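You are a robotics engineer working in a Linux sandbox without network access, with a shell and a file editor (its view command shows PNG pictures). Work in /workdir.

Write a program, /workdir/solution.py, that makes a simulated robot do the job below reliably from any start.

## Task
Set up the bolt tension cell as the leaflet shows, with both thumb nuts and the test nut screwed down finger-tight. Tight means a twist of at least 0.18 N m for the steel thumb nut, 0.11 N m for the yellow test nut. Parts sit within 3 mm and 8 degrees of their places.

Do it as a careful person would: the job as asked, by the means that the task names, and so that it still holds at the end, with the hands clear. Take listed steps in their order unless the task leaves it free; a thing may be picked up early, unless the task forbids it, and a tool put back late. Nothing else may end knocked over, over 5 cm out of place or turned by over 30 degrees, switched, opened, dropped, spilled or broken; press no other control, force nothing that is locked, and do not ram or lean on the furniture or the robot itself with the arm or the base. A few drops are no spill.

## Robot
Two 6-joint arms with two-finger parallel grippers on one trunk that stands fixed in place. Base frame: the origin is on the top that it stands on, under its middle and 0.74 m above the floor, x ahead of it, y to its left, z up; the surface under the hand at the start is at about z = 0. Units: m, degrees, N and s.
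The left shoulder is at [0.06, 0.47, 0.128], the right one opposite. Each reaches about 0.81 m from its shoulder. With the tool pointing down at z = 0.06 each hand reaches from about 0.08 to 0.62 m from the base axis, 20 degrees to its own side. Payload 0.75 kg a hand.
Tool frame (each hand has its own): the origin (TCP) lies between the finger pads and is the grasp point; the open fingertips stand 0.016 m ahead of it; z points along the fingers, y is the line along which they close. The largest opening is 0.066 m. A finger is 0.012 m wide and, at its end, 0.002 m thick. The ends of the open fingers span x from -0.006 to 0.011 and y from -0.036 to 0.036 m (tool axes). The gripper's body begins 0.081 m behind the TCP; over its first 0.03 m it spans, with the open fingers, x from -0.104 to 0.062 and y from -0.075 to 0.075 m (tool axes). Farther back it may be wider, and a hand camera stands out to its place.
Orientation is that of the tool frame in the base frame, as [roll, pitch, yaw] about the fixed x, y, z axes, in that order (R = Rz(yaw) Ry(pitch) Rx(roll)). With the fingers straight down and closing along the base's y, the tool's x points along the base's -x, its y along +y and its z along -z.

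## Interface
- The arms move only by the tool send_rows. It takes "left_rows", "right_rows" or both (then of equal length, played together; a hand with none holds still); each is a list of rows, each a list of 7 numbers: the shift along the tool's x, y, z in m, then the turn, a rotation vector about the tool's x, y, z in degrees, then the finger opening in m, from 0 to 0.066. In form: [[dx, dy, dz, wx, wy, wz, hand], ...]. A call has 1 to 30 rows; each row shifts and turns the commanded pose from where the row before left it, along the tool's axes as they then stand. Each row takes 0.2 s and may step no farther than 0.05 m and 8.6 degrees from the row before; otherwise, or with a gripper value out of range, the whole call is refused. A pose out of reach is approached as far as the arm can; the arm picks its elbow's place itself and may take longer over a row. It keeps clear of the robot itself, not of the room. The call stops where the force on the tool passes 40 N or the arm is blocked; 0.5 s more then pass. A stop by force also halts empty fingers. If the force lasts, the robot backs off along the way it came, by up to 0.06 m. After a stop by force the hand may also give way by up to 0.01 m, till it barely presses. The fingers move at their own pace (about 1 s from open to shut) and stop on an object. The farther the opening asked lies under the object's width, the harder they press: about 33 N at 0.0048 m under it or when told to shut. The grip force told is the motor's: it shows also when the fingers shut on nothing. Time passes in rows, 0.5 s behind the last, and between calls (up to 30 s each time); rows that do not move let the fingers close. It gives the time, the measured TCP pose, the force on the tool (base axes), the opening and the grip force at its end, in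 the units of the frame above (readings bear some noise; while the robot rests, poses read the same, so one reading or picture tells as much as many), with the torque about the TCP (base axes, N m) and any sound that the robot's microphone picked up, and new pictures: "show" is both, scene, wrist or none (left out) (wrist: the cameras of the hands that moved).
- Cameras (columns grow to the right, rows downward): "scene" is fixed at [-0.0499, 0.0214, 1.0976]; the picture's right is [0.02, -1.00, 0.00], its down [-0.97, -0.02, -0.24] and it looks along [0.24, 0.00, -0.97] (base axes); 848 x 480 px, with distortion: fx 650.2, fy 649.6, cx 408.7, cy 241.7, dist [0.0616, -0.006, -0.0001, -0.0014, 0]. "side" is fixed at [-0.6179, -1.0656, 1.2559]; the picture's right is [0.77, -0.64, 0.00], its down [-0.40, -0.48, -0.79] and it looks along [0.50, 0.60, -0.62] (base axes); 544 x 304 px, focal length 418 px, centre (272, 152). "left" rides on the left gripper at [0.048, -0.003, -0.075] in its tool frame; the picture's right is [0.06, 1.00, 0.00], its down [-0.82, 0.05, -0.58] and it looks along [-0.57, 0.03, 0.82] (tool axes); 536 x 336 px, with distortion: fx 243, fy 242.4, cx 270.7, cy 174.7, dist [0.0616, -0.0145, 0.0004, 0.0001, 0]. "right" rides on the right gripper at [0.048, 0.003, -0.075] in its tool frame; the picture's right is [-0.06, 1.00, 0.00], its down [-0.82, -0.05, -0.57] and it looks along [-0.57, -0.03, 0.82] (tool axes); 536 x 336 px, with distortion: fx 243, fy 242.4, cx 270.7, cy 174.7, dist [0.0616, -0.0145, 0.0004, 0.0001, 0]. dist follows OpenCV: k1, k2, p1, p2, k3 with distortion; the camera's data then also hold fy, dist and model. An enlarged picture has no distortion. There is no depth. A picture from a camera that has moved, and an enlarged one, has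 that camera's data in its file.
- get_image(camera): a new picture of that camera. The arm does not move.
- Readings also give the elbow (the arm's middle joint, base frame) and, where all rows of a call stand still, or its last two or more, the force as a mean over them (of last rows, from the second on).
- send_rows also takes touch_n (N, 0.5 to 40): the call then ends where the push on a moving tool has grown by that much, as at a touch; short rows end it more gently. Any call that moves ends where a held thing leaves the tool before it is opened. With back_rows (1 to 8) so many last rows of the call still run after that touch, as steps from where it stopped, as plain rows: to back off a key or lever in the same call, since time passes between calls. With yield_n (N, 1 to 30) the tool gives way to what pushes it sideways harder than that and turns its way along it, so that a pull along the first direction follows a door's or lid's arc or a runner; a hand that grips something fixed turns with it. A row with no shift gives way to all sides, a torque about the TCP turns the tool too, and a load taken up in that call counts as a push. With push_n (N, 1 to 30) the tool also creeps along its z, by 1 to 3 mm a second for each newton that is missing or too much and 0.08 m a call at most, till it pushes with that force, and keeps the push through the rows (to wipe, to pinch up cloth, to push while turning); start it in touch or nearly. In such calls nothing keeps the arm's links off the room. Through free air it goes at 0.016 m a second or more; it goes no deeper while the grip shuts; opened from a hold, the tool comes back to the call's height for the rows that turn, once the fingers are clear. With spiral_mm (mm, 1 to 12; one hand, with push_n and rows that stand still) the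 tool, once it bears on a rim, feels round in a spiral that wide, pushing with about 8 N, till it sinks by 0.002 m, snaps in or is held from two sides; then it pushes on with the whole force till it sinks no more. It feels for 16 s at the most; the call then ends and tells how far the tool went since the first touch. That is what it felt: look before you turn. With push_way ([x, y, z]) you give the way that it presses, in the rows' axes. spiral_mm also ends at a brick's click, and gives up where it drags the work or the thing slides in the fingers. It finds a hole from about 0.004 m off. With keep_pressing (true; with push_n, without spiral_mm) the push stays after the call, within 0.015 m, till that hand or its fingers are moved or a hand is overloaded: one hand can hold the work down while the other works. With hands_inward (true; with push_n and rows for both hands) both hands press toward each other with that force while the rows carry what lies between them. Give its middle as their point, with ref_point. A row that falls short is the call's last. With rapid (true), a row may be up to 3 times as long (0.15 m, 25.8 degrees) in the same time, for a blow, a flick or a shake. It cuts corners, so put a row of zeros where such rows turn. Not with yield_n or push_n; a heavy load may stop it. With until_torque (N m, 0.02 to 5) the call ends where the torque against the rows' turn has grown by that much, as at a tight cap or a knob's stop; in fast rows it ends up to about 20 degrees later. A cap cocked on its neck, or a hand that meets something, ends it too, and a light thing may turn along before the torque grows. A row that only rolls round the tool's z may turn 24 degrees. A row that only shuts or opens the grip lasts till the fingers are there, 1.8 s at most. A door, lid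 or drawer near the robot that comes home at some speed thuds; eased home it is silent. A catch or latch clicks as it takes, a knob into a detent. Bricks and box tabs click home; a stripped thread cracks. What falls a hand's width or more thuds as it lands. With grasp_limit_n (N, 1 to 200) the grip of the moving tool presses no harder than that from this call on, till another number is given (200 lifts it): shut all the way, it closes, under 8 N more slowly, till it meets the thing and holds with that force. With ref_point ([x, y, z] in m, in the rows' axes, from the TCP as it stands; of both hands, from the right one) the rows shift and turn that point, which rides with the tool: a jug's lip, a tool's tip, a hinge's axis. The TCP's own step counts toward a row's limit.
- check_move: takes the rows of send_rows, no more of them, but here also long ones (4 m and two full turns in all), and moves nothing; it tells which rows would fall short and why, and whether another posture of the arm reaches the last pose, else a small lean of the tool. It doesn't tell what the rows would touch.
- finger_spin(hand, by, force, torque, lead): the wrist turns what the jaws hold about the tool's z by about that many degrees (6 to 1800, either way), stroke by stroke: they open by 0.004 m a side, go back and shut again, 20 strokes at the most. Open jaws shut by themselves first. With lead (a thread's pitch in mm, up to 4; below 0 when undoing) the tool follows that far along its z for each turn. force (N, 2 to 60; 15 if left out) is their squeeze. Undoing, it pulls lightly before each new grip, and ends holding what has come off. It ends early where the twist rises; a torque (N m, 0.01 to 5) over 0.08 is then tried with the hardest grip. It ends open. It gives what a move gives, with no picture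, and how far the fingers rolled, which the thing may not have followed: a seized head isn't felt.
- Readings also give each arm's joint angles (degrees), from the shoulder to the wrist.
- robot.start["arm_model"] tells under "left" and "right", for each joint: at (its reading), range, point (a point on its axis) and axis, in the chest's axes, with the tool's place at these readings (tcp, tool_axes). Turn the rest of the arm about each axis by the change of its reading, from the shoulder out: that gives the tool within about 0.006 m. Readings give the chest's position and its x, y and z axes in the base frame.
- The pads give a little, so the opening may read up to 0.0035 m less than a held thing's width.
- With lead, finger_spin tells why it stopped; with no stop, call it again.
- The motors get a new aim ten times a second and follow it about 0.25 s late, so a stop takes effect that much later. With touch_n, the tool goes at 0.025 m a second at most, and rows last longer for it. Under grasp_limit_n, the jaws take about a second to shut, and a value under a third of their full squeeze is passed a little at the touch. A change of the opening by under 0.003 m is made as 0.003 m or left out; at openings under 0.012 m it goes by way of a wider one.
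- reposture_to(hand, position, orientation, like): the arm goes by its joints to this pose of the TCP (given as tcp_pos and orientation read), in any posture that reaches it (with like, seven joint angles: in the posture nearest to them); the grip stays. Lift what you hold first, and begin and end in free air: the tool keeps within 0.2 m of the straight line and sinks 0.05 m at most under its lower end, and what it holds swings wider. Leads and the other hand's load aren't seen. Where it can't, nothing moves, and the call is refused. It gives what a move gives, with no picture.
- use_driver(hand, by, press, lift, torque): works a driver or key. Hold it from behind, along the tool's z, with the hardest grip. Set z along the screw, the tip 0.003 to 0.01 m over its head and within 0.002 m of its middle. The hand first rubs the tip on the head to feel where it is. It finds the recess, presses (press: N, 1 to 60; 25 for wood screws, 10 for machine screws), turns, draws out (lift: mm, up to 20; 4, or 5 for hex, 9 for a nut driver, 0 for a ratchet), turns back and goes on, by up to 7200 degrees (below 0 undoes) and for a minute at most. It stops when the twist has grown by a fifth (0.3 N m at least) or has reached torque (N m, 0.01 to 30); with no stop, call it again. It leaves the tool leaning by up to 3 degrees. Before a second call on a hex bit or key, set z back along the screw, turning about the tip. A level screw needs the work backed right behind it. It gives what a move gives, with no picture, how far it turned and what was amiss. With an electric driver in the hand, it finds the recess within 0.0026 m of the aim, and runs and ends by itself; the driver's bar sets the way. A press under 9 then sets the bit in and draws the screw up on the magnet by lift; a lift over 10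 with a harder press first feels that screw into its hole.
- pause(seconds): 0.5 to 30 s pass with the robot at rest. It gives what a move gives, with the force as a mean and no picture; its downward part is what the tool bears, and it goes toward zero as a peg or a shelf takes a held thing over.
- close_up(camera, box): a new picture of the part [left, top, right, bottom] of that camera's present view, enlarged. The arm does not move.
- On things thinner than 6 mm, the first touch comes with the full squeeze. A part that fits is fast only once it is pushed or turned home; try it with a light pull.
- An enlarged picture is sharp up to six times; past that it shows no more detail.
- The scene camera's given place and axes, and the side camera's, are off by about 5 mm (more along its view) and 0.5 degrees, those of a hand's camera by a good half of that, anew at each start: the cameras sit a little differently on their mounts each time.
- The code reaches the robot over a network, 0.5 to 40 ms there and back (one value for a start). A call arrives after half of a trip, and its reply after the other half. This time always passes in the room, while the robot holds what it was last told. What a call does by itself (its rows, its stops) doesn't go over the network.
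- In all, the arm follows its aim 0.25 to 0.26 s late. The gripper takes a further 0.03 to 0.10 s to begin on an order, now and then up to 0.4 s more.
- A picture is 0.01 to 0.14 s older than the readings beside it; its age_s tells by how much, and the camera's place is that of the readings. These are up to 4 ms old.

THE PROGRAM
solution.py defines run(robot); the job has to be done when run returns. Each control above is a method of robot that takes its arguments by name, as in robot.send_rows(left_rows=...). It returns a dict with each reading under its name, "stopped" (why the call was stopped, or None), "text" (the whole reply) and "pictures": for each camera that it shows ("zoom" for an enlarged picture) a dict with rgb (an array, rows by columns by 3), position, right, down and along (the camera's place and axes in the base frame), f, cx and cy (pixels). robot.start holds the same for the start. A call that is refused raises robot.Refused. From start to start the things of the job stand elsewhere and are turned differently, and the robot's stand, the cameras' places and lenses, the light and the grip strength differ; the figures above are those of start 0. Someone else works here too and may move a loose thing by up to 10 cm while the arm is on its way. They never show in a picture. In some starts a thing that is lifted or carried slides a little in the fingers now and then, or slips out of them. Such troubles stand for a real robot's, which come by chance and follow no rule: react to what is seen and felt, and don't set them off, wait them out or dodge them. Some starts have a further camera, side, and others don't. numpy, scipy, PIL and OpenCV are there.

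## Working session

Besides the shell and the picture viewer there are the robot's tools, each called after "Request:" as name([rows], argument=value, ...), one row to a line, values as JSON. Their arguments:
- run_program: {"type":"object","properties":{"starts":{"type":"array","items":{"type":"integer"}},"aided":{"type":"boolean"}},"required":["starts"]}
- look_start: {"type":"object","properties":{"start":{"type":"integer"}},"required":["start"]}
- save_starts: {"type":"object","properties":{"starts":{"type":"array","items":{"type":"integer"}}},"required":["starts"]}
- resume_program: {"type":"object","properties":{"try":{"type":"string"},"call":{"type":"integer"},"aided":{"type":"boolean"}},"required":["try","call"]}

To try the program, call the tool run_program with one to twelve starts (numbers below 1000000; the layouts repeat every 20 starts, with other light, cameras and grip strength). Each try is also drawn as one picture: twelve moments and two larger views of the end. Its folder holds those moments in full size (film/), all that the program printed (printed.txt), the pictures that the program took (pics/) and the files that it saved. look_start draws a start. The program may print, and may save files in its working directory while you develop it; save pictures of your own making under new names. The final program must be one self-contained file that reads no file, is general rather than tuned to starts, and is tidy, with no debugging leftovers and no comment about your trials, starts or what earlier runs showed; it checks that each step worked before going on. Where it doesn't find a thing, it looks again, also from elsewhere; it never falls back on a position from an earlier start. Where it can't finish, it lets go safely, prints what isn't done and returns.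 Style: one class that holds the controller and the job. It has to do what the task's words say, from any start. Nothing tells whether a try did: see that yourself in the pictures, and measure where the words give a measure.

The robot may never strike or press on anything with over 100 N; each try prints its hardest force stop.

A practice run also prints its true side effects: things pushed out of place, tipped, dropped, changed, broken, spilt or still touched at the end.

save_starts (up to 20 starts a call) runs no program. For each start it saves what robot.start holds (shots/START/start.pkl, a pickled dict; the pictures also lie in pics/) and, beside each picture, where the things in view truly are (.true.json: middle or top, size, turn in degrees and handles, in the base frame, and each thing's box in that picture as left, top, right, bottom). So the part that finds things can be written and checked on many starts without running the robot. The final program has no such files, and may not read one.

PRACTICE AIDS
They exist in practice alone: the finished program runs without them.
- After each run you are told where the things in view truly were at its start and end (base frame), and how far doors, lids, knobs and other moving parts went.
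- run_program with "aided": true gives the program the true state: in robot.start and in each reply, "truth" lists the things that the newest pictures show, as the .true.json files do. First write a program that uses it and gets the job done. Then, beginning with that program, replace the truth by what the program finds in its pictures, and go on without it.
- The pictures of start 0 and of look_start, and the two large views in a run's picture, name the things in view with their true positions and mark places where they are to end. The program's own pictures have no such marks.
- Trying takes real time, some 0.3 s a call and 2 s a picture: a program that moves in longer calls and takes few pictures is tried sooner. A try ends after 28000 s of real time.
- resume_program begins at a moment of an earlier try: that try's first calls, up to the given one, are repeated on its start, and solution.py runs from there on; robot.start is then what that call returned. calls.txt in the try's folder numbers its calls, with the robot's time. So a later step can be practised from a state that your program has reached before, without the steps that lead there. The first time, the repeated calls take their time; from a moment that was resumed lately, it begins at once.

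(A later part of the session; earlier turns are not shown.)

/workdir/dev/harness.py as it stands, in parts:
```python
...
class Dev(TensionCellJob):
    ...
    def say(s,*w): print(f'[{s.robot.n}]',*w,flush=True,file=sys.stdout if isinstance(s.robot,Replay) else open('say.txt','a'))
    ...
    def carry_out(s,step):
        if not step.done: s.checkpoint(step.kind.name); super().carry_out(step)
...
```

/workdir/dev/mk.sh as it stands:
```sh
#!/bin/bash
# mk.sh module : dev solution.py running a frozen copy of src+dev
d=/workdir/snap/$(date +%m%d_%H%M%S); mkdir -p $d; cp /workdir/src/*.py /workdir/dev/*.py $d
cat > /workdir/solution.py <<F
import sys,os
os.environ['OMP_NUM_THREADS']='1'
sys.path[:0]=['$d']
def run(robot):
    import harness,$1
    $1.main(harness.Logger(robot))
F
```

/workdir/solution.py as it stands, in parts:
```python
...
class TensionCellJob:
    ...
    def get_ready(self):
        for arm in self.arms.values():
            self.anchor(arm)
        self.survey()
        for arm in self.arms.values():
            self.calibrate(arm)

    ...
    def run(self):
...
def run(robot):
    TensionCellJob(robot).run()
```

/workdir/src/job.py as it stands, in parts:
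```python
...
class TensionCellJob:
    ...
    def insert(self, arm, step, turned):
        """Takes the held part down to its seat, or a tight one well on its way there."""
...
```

View /workdir/runs/027_start165/film.png

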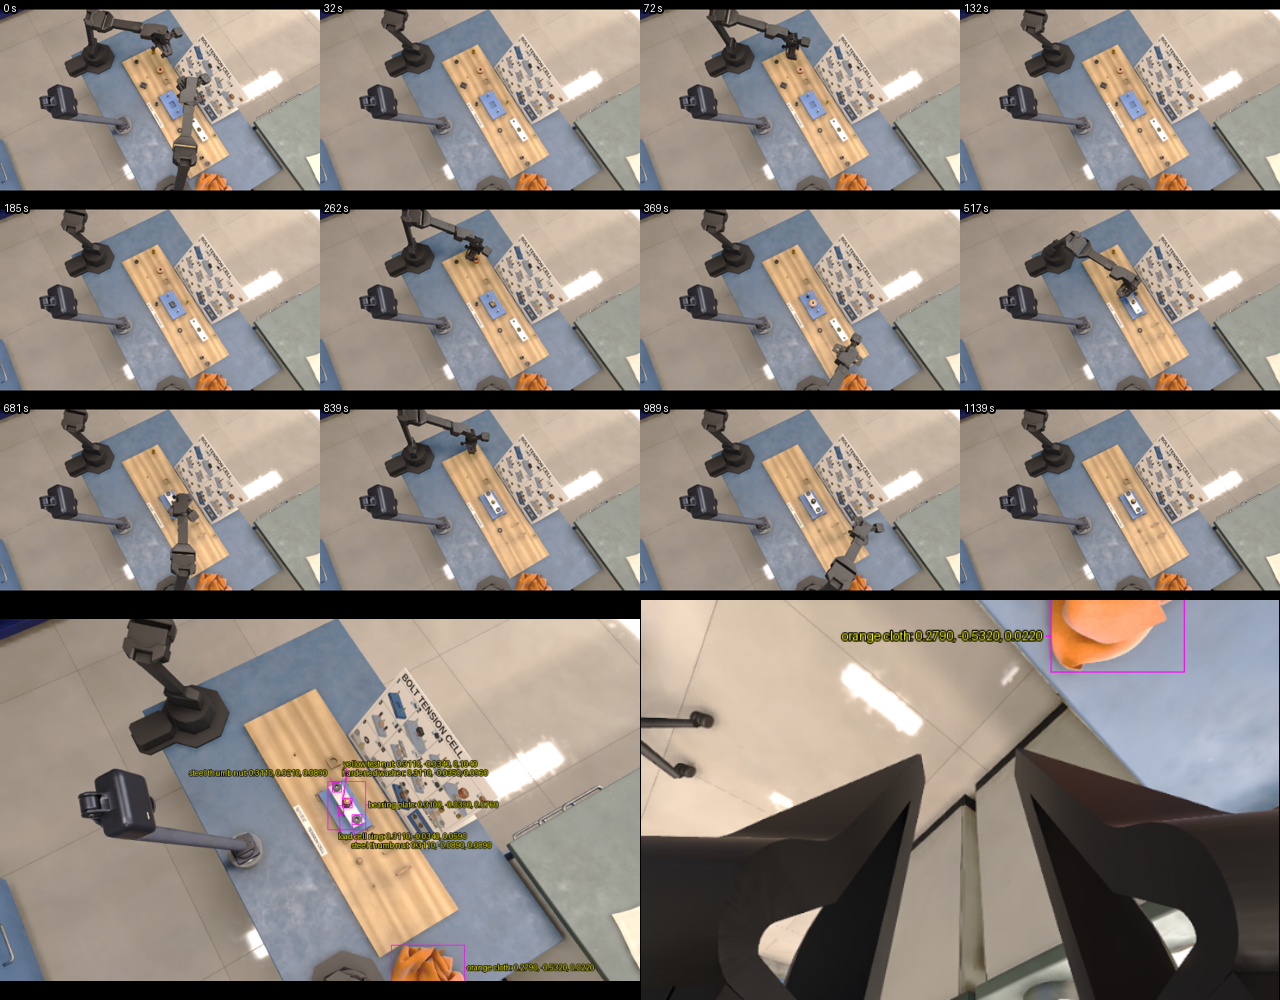

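View /workdir/runs/027_start168/film.png

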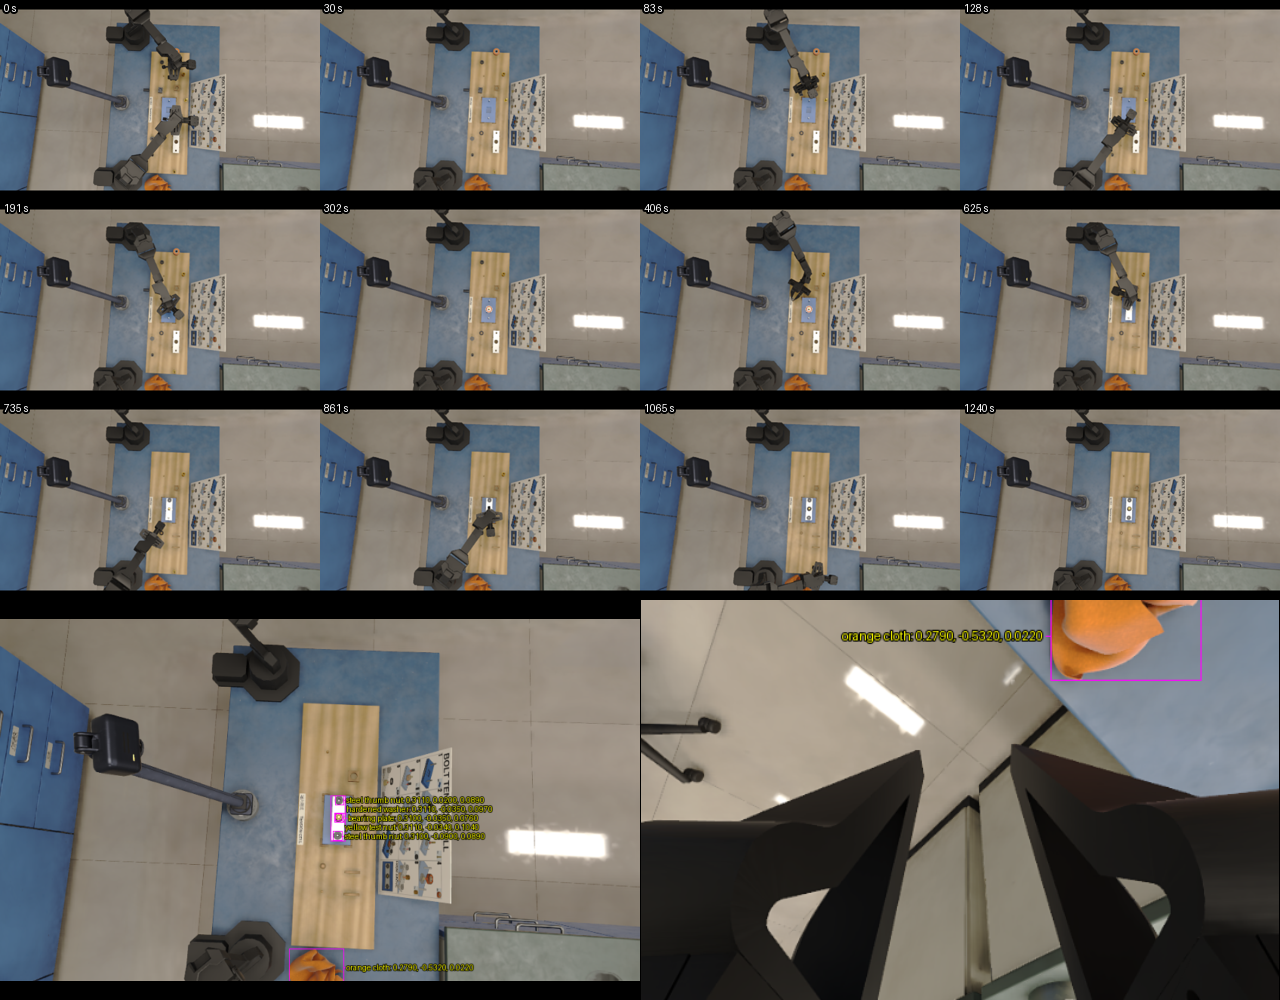

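```bash
cd /workdir; cat > tmp/t28.py <<'E'
import sys,glob,json,cv2,numpy as np,os
def sheet(run,lo,hi,out,cols=4,every=1):
    fs=[f for f in sorted(glob.glob(f'runs/{run}/pics/*.png')) if lo<=int(os.path.basename(f).split('_')[0])<=hi][::every]
    ims=[]
    for f in fs:
        im=cv2.resize(cv2.imread(f),(400,250)); cv2.putText(im,os.path.basename(f)[:4],(4,18),0,.6,(0,255,255),2); ims.append(im)
    while len(ims)%cols: ims.append(np.zeros_like(ims[0]))
    cv2.imwrite(out,np.vstack([np.hstack(ims[i:i+cols]) for i in range(0,len(ims),cols)])); print(len(fs))
if __name__=='__main__':
    sheet(sys.argv[1],int(sys.argv[2]),int(sys.argv[3]),sys.argv[4],4,int(sys.argv[5]) if len(sys.argv)>5 else 1)
E
awk '$2>380 && $2<470' runs/027_start165/calls.txt | sed -n '1p;$p'; awk '$2>250 && $2<580' runs/027_start168/calls.txt | sed -n '1p;$p'; grep -n get_image runs/027_start168/calls.txt; ls runs/027_start168/pics/*scene.png; ls runs/027_start168/pics/*.png | wc -l; ls runs/027_start168/pics/*.png | tail -2; ls runs/027_start165/pics/*scene.png
```

```text
237 380.4 s send_rows
301 467.4 s close_up
150 250.4 s send_rows
473 579.1 s send_rows
5:5 12.3 s get_image
170:170 286.6 s get_image
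263:263 345.2 s get_image
runs/027_start168/pics/000_scene.png
runs/027_start168/pics/007_scene.png
runs/027_start168/pics/201_scene.png
runs/027_start168/pics/297_scene.png
442
runs/027_start168/pics/946_zoom.png
runs/027_start168/pics/947_zoom.png
runs/027_start165/pics/000_scene.png
runs/027_start165/pics/007_scene.png
runs/027_start165/pics/164_scene.png
```

```bash
cd /workdir; ./py tmp/t28.py 027_start168 178 200 tmp/b.png 1; ./py tmp/t28.py 027_start168 270 296 tmp/c.png 1; cat > tmp/t29.py <<'E'
import sys; sys.path.insert(0,'tmp')
from t28 import *
sheet('027_start165',325,345,'tmp/d.png'); sheet('027_start168',470,520,'tmp/e.png',4,2)
E
./py tmp/t29.py; sed -n 150,170p runs/027_start168/calls.txt | tr '\n' ';'
```

```text
6
15
8
11
150 250.4 s send_rows;151 251.4 s send_rows;152 252.5 s send_rows;153 255.1 s send_rows;154 255.1 s close_up;155 255.1 s close_up;156 264.2 s send_rows;157 264.2 s close_up;158 264.3 s close_up;159 268.1 s send_rows;160 268.2 s close_up;161 268.2 s close_up;162 271.1 s send_rows;163 272.2 s send_rows;164 274.5 s send_rows;165 275.9 s send_rows;166 276.6 s reposture_to;167 277.7 s send_rows;168 280.3 s send_rows;169 286.5 s send_rows;170 286.6 s get_image;
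```

View /workdir/tmp/b.png

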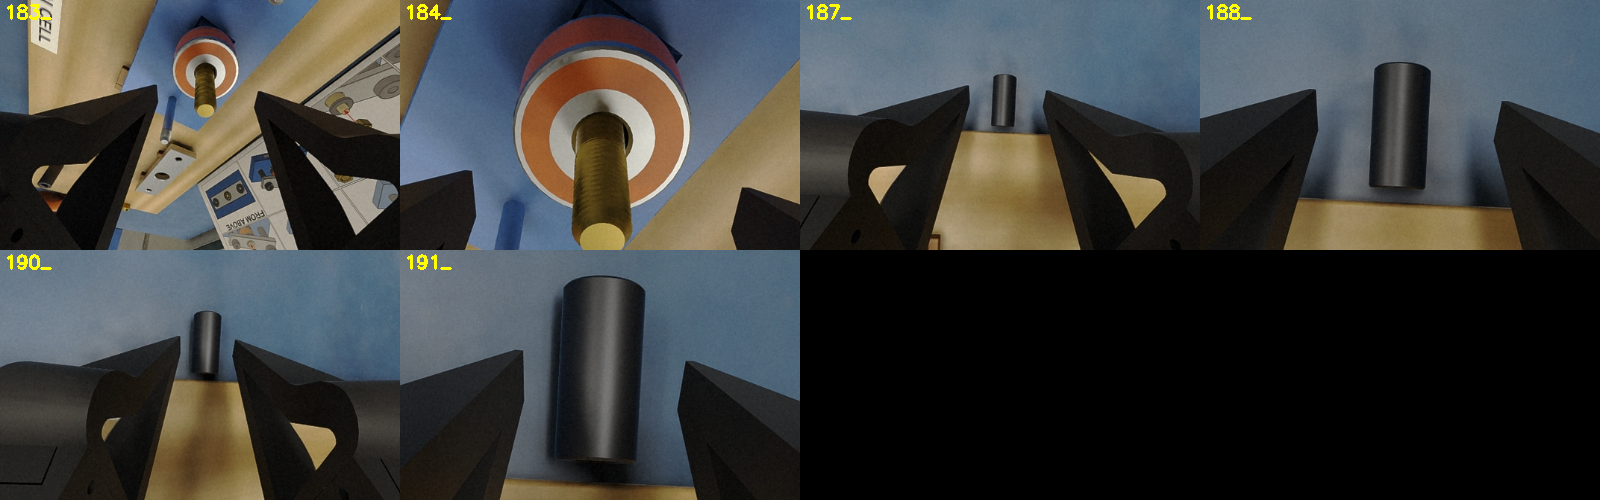

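View /workdir/tmp/c.png

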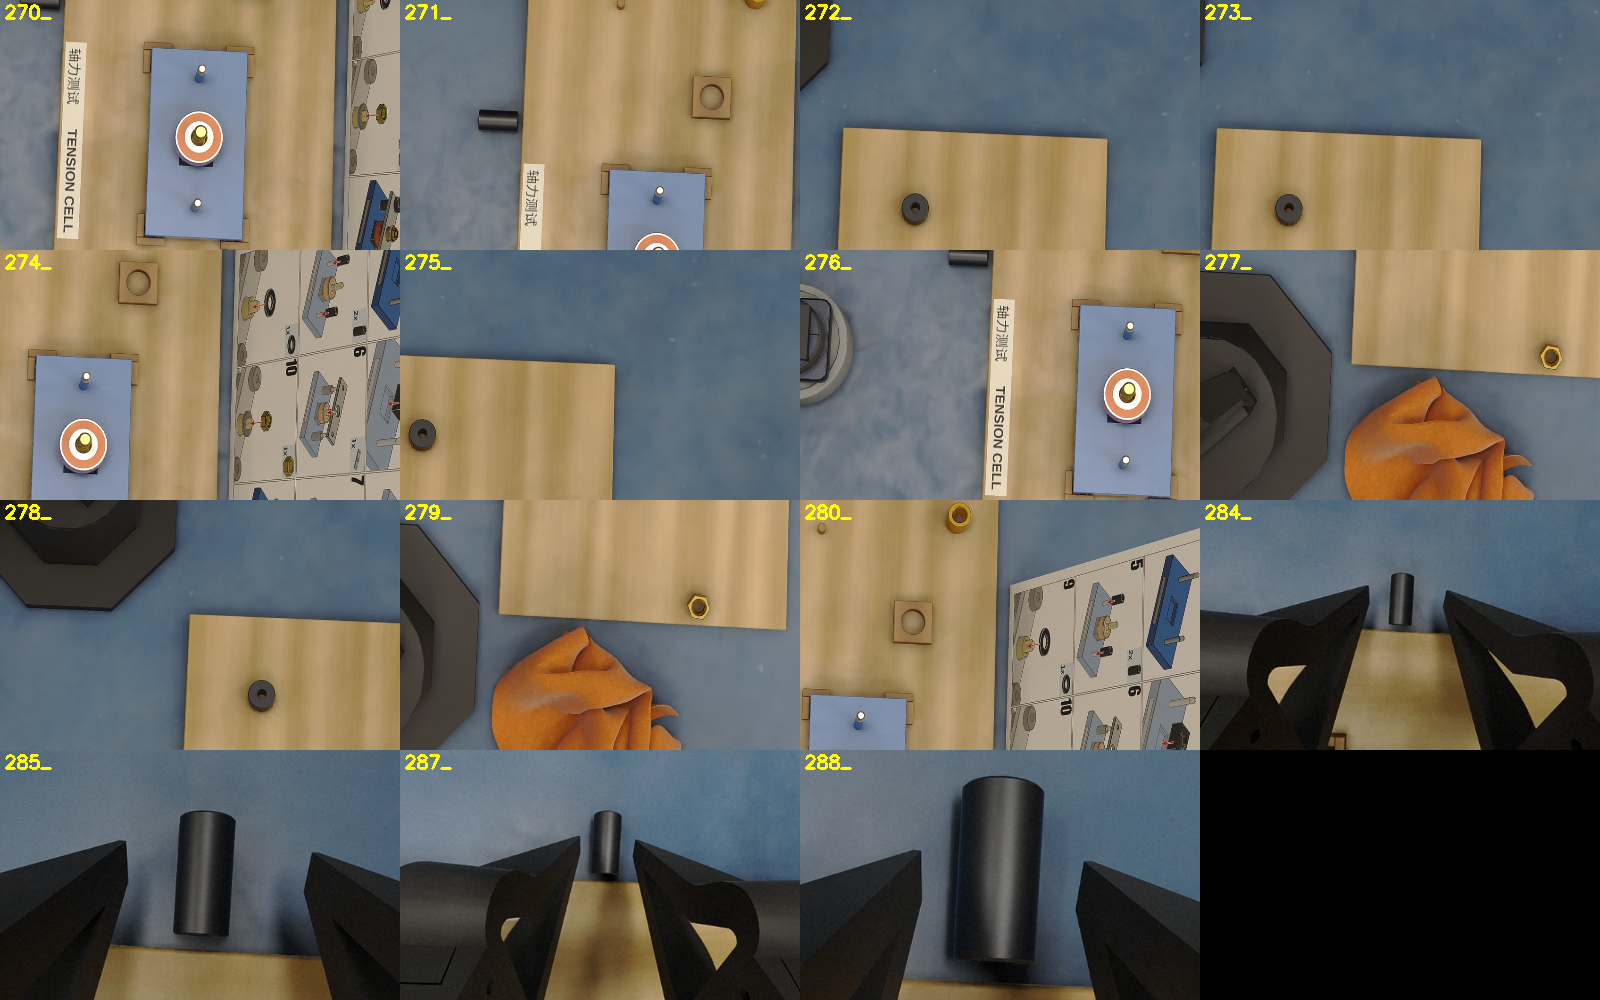

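View /workdir/tmp/d.png

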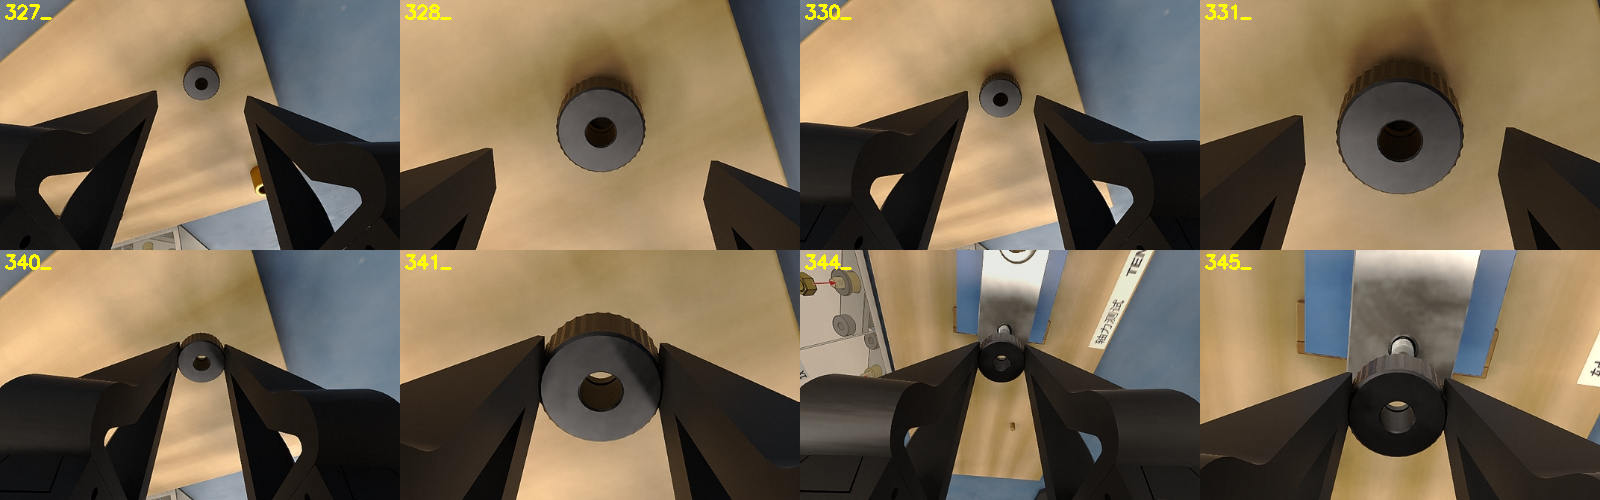

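View /workdir/tmp/e.png

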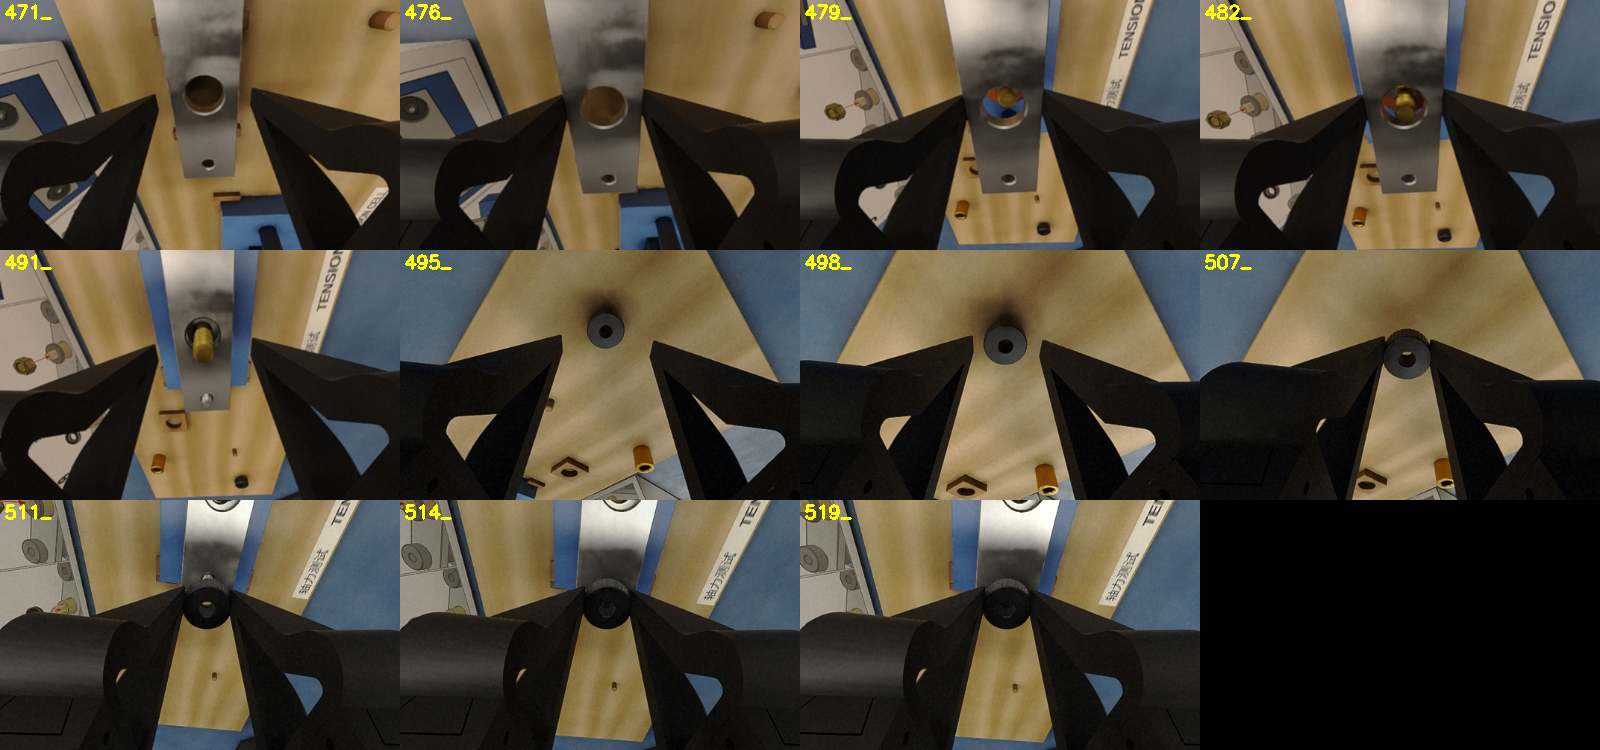

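```bash
cd /workdir; cat > tmp/t29.py <<'E'
import sys; sys.path.insert(0,'tmp')
from t28 import *
sheet('027_start165',272,300,'tmp/d.png'); sheet('027_start168',440,470,'tmp/e.png')
a,b=cv2.imread('tmp/d.png'),cv2.imread('tmp/e.png'); cv2.imwrite('tmp/d.png',np.vstack([a,b]))
E
./py tmp/t29.py; cat dev/full.py; sed -n 1,200p dev/harness.py
```

```text
13
14
from harness import *
def main(robot):
    j=Dev(robot)
    try: j.run()
    except Exception:
        j.say(traceback.format_exc()); raise
    finally: j.say('END t',robot.last.get('time'),'cpu %.0f'%time.process_time())
import sys,pickle,os,time,traceback,glob
from dv import *
import job
from job import *
K=np.array([1,1,1,57.3,57.3,57.3])
def slim(r,keep):
    if keep or 'pictures' not in r: return r
    return {**r,'pictures':{}}
class Logger:
    """robot proxy that stores each reply (pictures only if keep)"""
    def __init__(s,robot,keep=False):
        s.r=robot; s.start=robot.start; s.Refused=robot.Refused; s.n=0; os.makedirs('log',exist_ok=True); s.keep=keep
        pickle.dump(('start',{},robot.start),open('log/0000.pkl','wb')); s.last=robot.start
    def __getattr__(s,name):
        def call(**k):
            r=getattr(s.r,name)(**k); s.n+=1
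            if 'time' in r: s.last=r
            pickle.dump((name,k,slim(r,s.keep)),open(f'log/{s.n:04d}.pkl','wb'))
            return r
        return call
class End(BaseException): pass
class Replay:
    class Refused(Exception): pass
    def __init__(s,run,stop=10**9,n=0):
        s.d=f'/workdir/runs/{run}/log'; s.n=0; s.start=s.load()[2]; s.stop=stop; s.last=s.start; s.n=n
    def load(s):
        p=f'{s.d}/{s.n:04d}.pkl'
        if not os.path.exists(p): raise End('no more')
        return pickle.load(open(p,'rb'))
    def __getattr__(s,name):
        def call(**k):
            s.n+=1
            if s.n>s.stop: raise End('stop')
            nm,kk,r=s.load()
            if nm!=name: raise End(f'diverged at {s.n}: {name} vs {nm}')
            if 'time' in r: s.last=r
            return r
        return call
def jpg(v):
    d={k:x for k,x in vars(v).items() if k not in('cache','shadow','rgb')}
    d['jpg']=cv2.imencode('.jpg',v.rgb,[cv2.IMWRITE_JPEG_QUALITY,96])[1]; d['shadow']=None if v.shadow is None else cv2.imencode('.png',v.shadow)[1]
    return d
def unjpg(d):
    d=dict(d)
    if 'jpg' in d:
        d['rgb']=cv2.imdecode(d.pop('jpg'),1); d['shadow']=None if d['shadow'] is None else cv2.imdecode(d['shadow'],0)
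    return Record(**d,cache={})
class Dev(TensionCellJob):
    dump=True
    def say(s,*w): print(f'[{s.robot.n}]',*w,flush=True,file=sys.stdout if isinstance(s.robot,Replay) else open('say.txt','a'))
    def store(s,vs,arm=None,subject=None):
        if not s.dump or isinstance(s.robot,Replay): return
        rec=dict(parts=[(p.kind.name,p.T,bool(arm) and p is arm.held) for p in s.parts],base=s.base.T,board=s.board.T,views=[jpg(v) for v in vs])
        if arm: rec.update(side=arm.side,tool=s.true_pose(arm),mount=arm.mount,reading=arm.reading,held=arm.held and arm.held.kind.name,grip=arm.grip)
        pickle.dump(rec,open(f'log/look_{s.robot.n:04d}.pkl','wb'))
    def look(s,arm,subject=None,focus=None,across=70):
        vs=super().look(arm,subject,focus,across); s.store(vs,arm); return vs
    def fit_held(s,arm,views):
        try: super().fit_held(arm,views)
        except Trouble: s.store(views,arm); raise
    def scene_view(s,focus):
        v=super().scene_view(focus); s.store([v]); return v
    def find_board(s):
        super().find_board(); s.store([s.overview])
    def carry_out(s,step):
        if not step.done: s.checkpoint(step.kind.name); super().carry_out(step)
    def recover(s,step):
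        s.say('!! recover',traceback.format_exc()[-200:] if False else '',s.robot.last.get('stopped')); s.checkpoint('recover'); super().recover(step)
    def checkpoint(s,tag):
        if s.overview is not None: s.overview.cache={}
        st={k:v for k,v in vars(s).items() if k not in("robot","tighten")}
        if not isinstance(s.robot,Replay): pickle.dump(st,open(f'log/state_{s.robot.n:04d}.pkl','wb'))
        s.say('== checkpoint',tag,'t',s.robot.last.get('time'),'cpu %.0f'%time.process_time())
    def restore(s,path):
        vars(s).update(pickle.load(open(path,'rb')))
        for p in s.parts+s.not_there: p.kind=KINDS[p.kind.name]; p.shape=p.kind.shape
        done=[t.done for t in s.steps]; s.steps=leaflet_steps()
        for t,d in zip(s.steps,done): t.done=d
        s.base.shape=BASE; s.board.shape=BOARD
        for a in s.arms.values(): a.way_out=Z
    def seed(s,truth):
        for b in true_bodies(truth):
            if b.name=='board': s.board=b
            elif b.name=='base': s.base=b
            else: b.kind=KINDS[b.name]; b.match=1; s.remember(b)
        s.leaflet=body_of(LEAFLET,s.board.T@LEAFLET_ON_BOARD); s.furniture+=[s.board,s.base,s.leaflet]
def looks(run):
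    for f in sorted(glob.glob(f'/workdir/runs/{run}/log/look_*.pkl')): yield int(f[-8:-4]),f
def load_look(f):
    r=pickle.load(open(f,'rb')); vs=[unjpg(v) for v in r['views']]
    bs=[]
    for n,T,h in [('board',r['board'],False),('base',r['base'],False)]+r['parts']:
        if T is None: continue
        b=body_of(SHAPES[n],T); b.name=n; b.held=h; bs.append(b)
    return r,vs,bs
```

View /workdir/tmp/d.png

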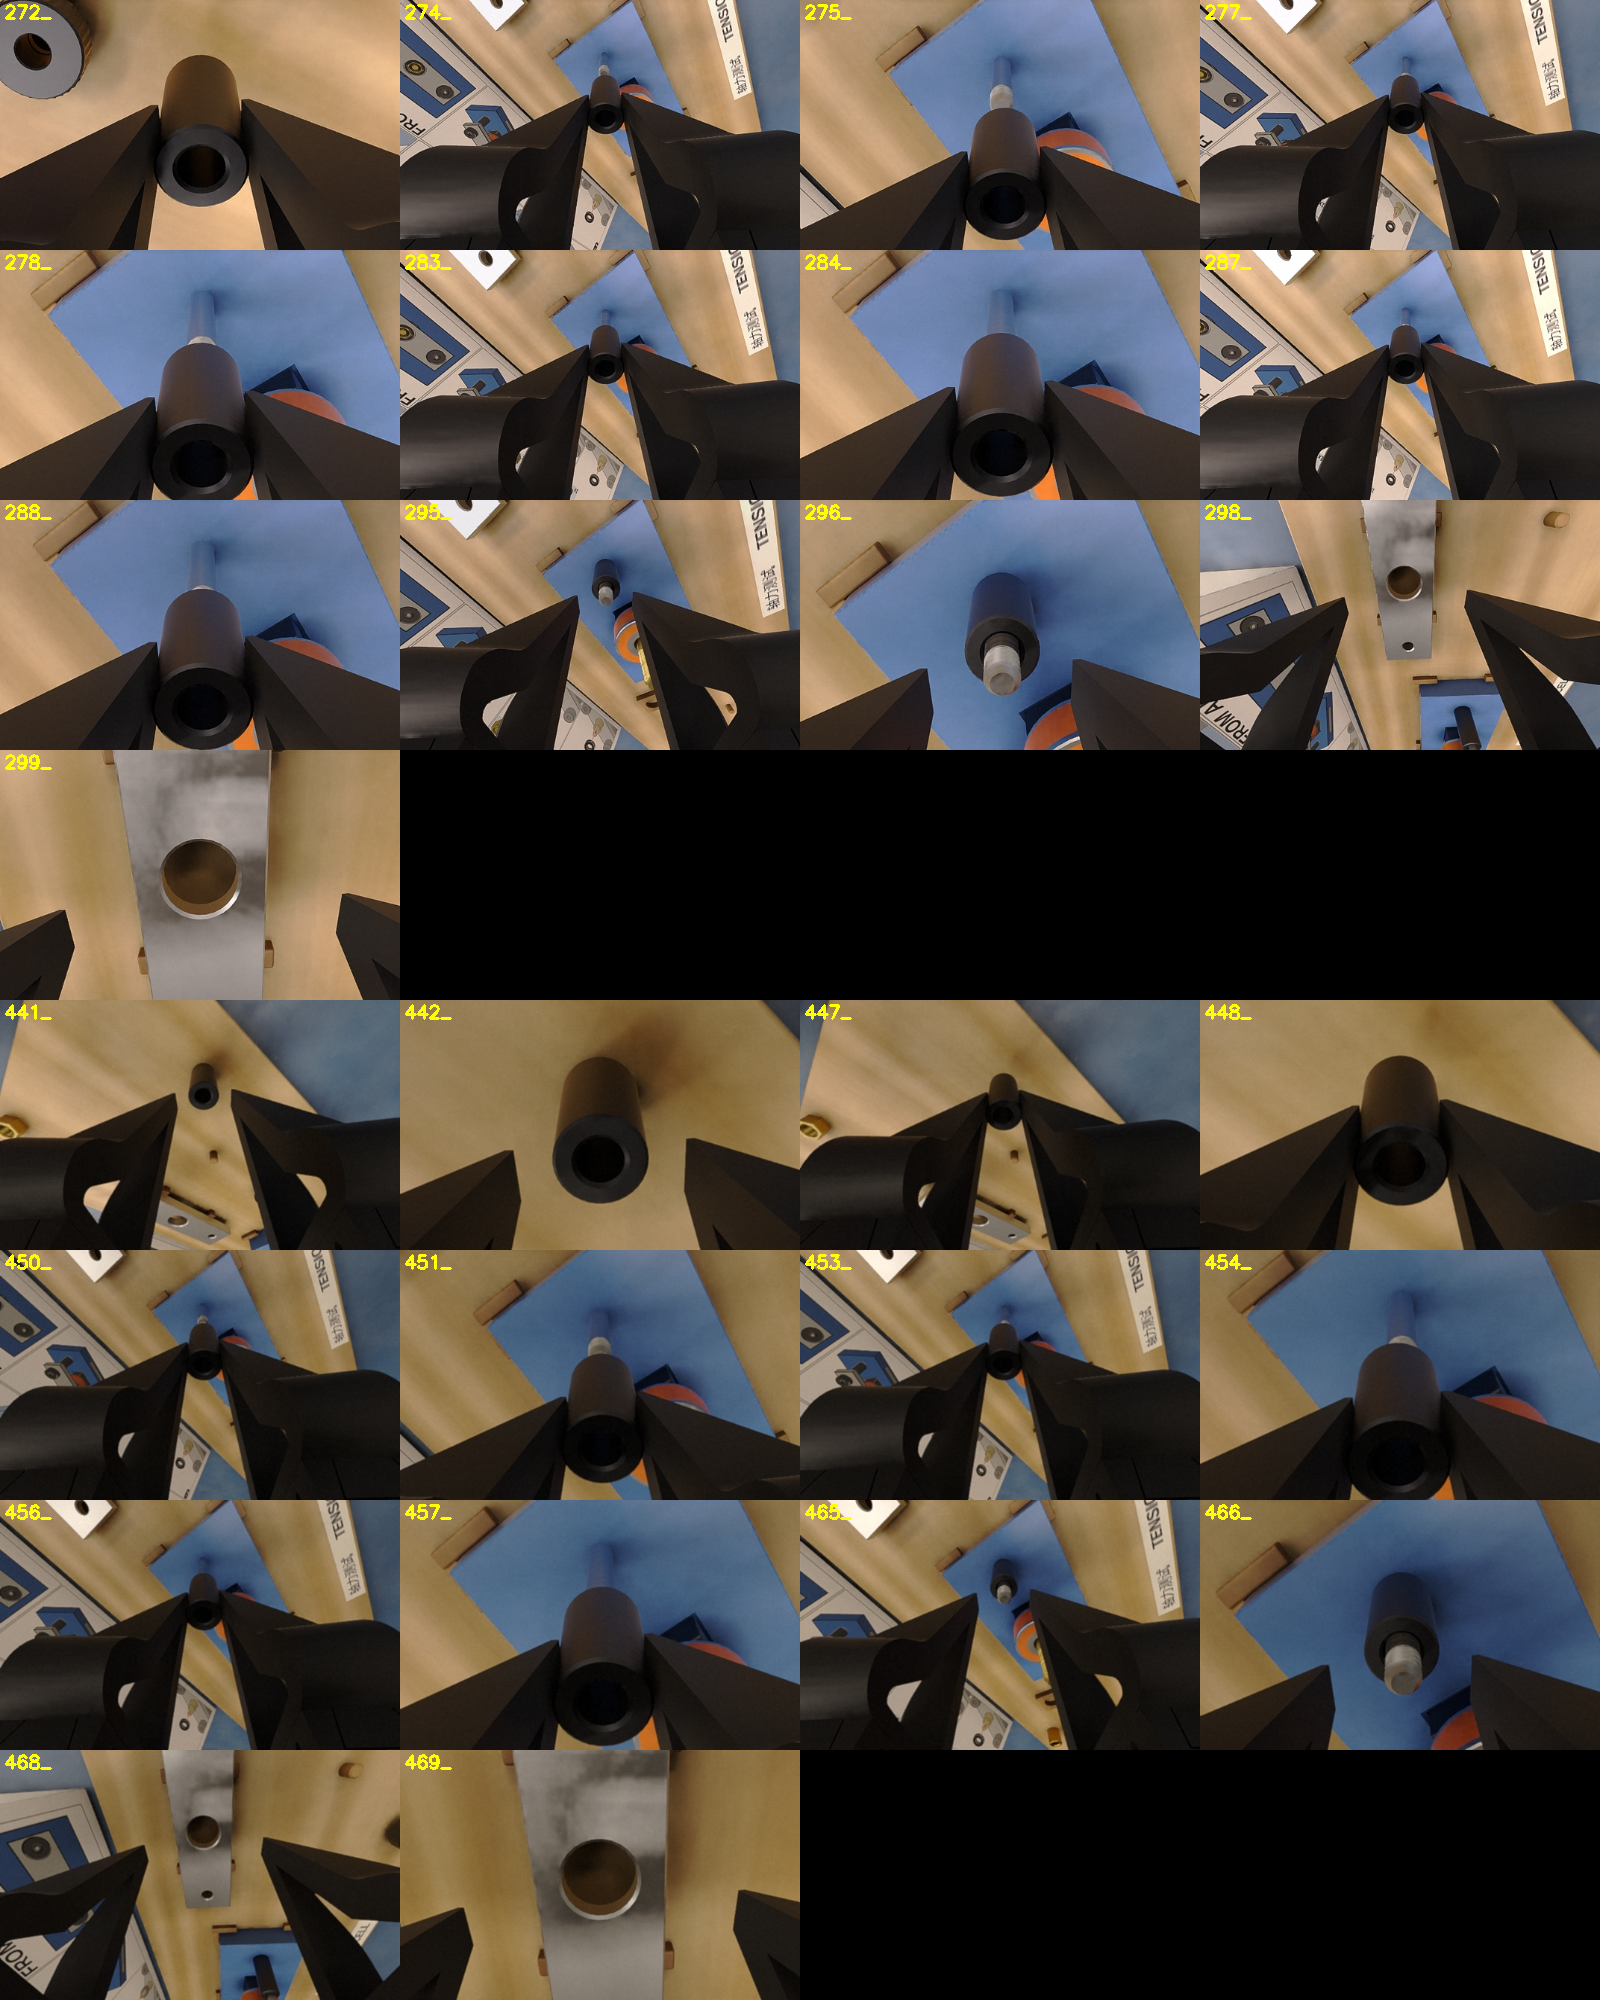

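```bash
cd /workdir; cat > dev/part.py <<'E'
"""as full, but layout 8 stops after the first sleeve"""
from harness import *
def main(robot):
    j=Dev(robot); start=int(os.getcwd().split('start')[-1].split('_')[0])
    try:
        if start%20==8:
            j.get_ready()
            for s in j.steps[:4]: j.carry_out(s)
        else: j.run()
    except Exception:
        j.say(traceback.format_exc()); raise
    finally: j.say('END t',robot.last.get('time'),'cpu %.0f'%time.process_time())
E
dev/mk.sh part; df -h /workdir | tail -1
```

```text
/dev/vda        252G   22G   60G  27% /
```

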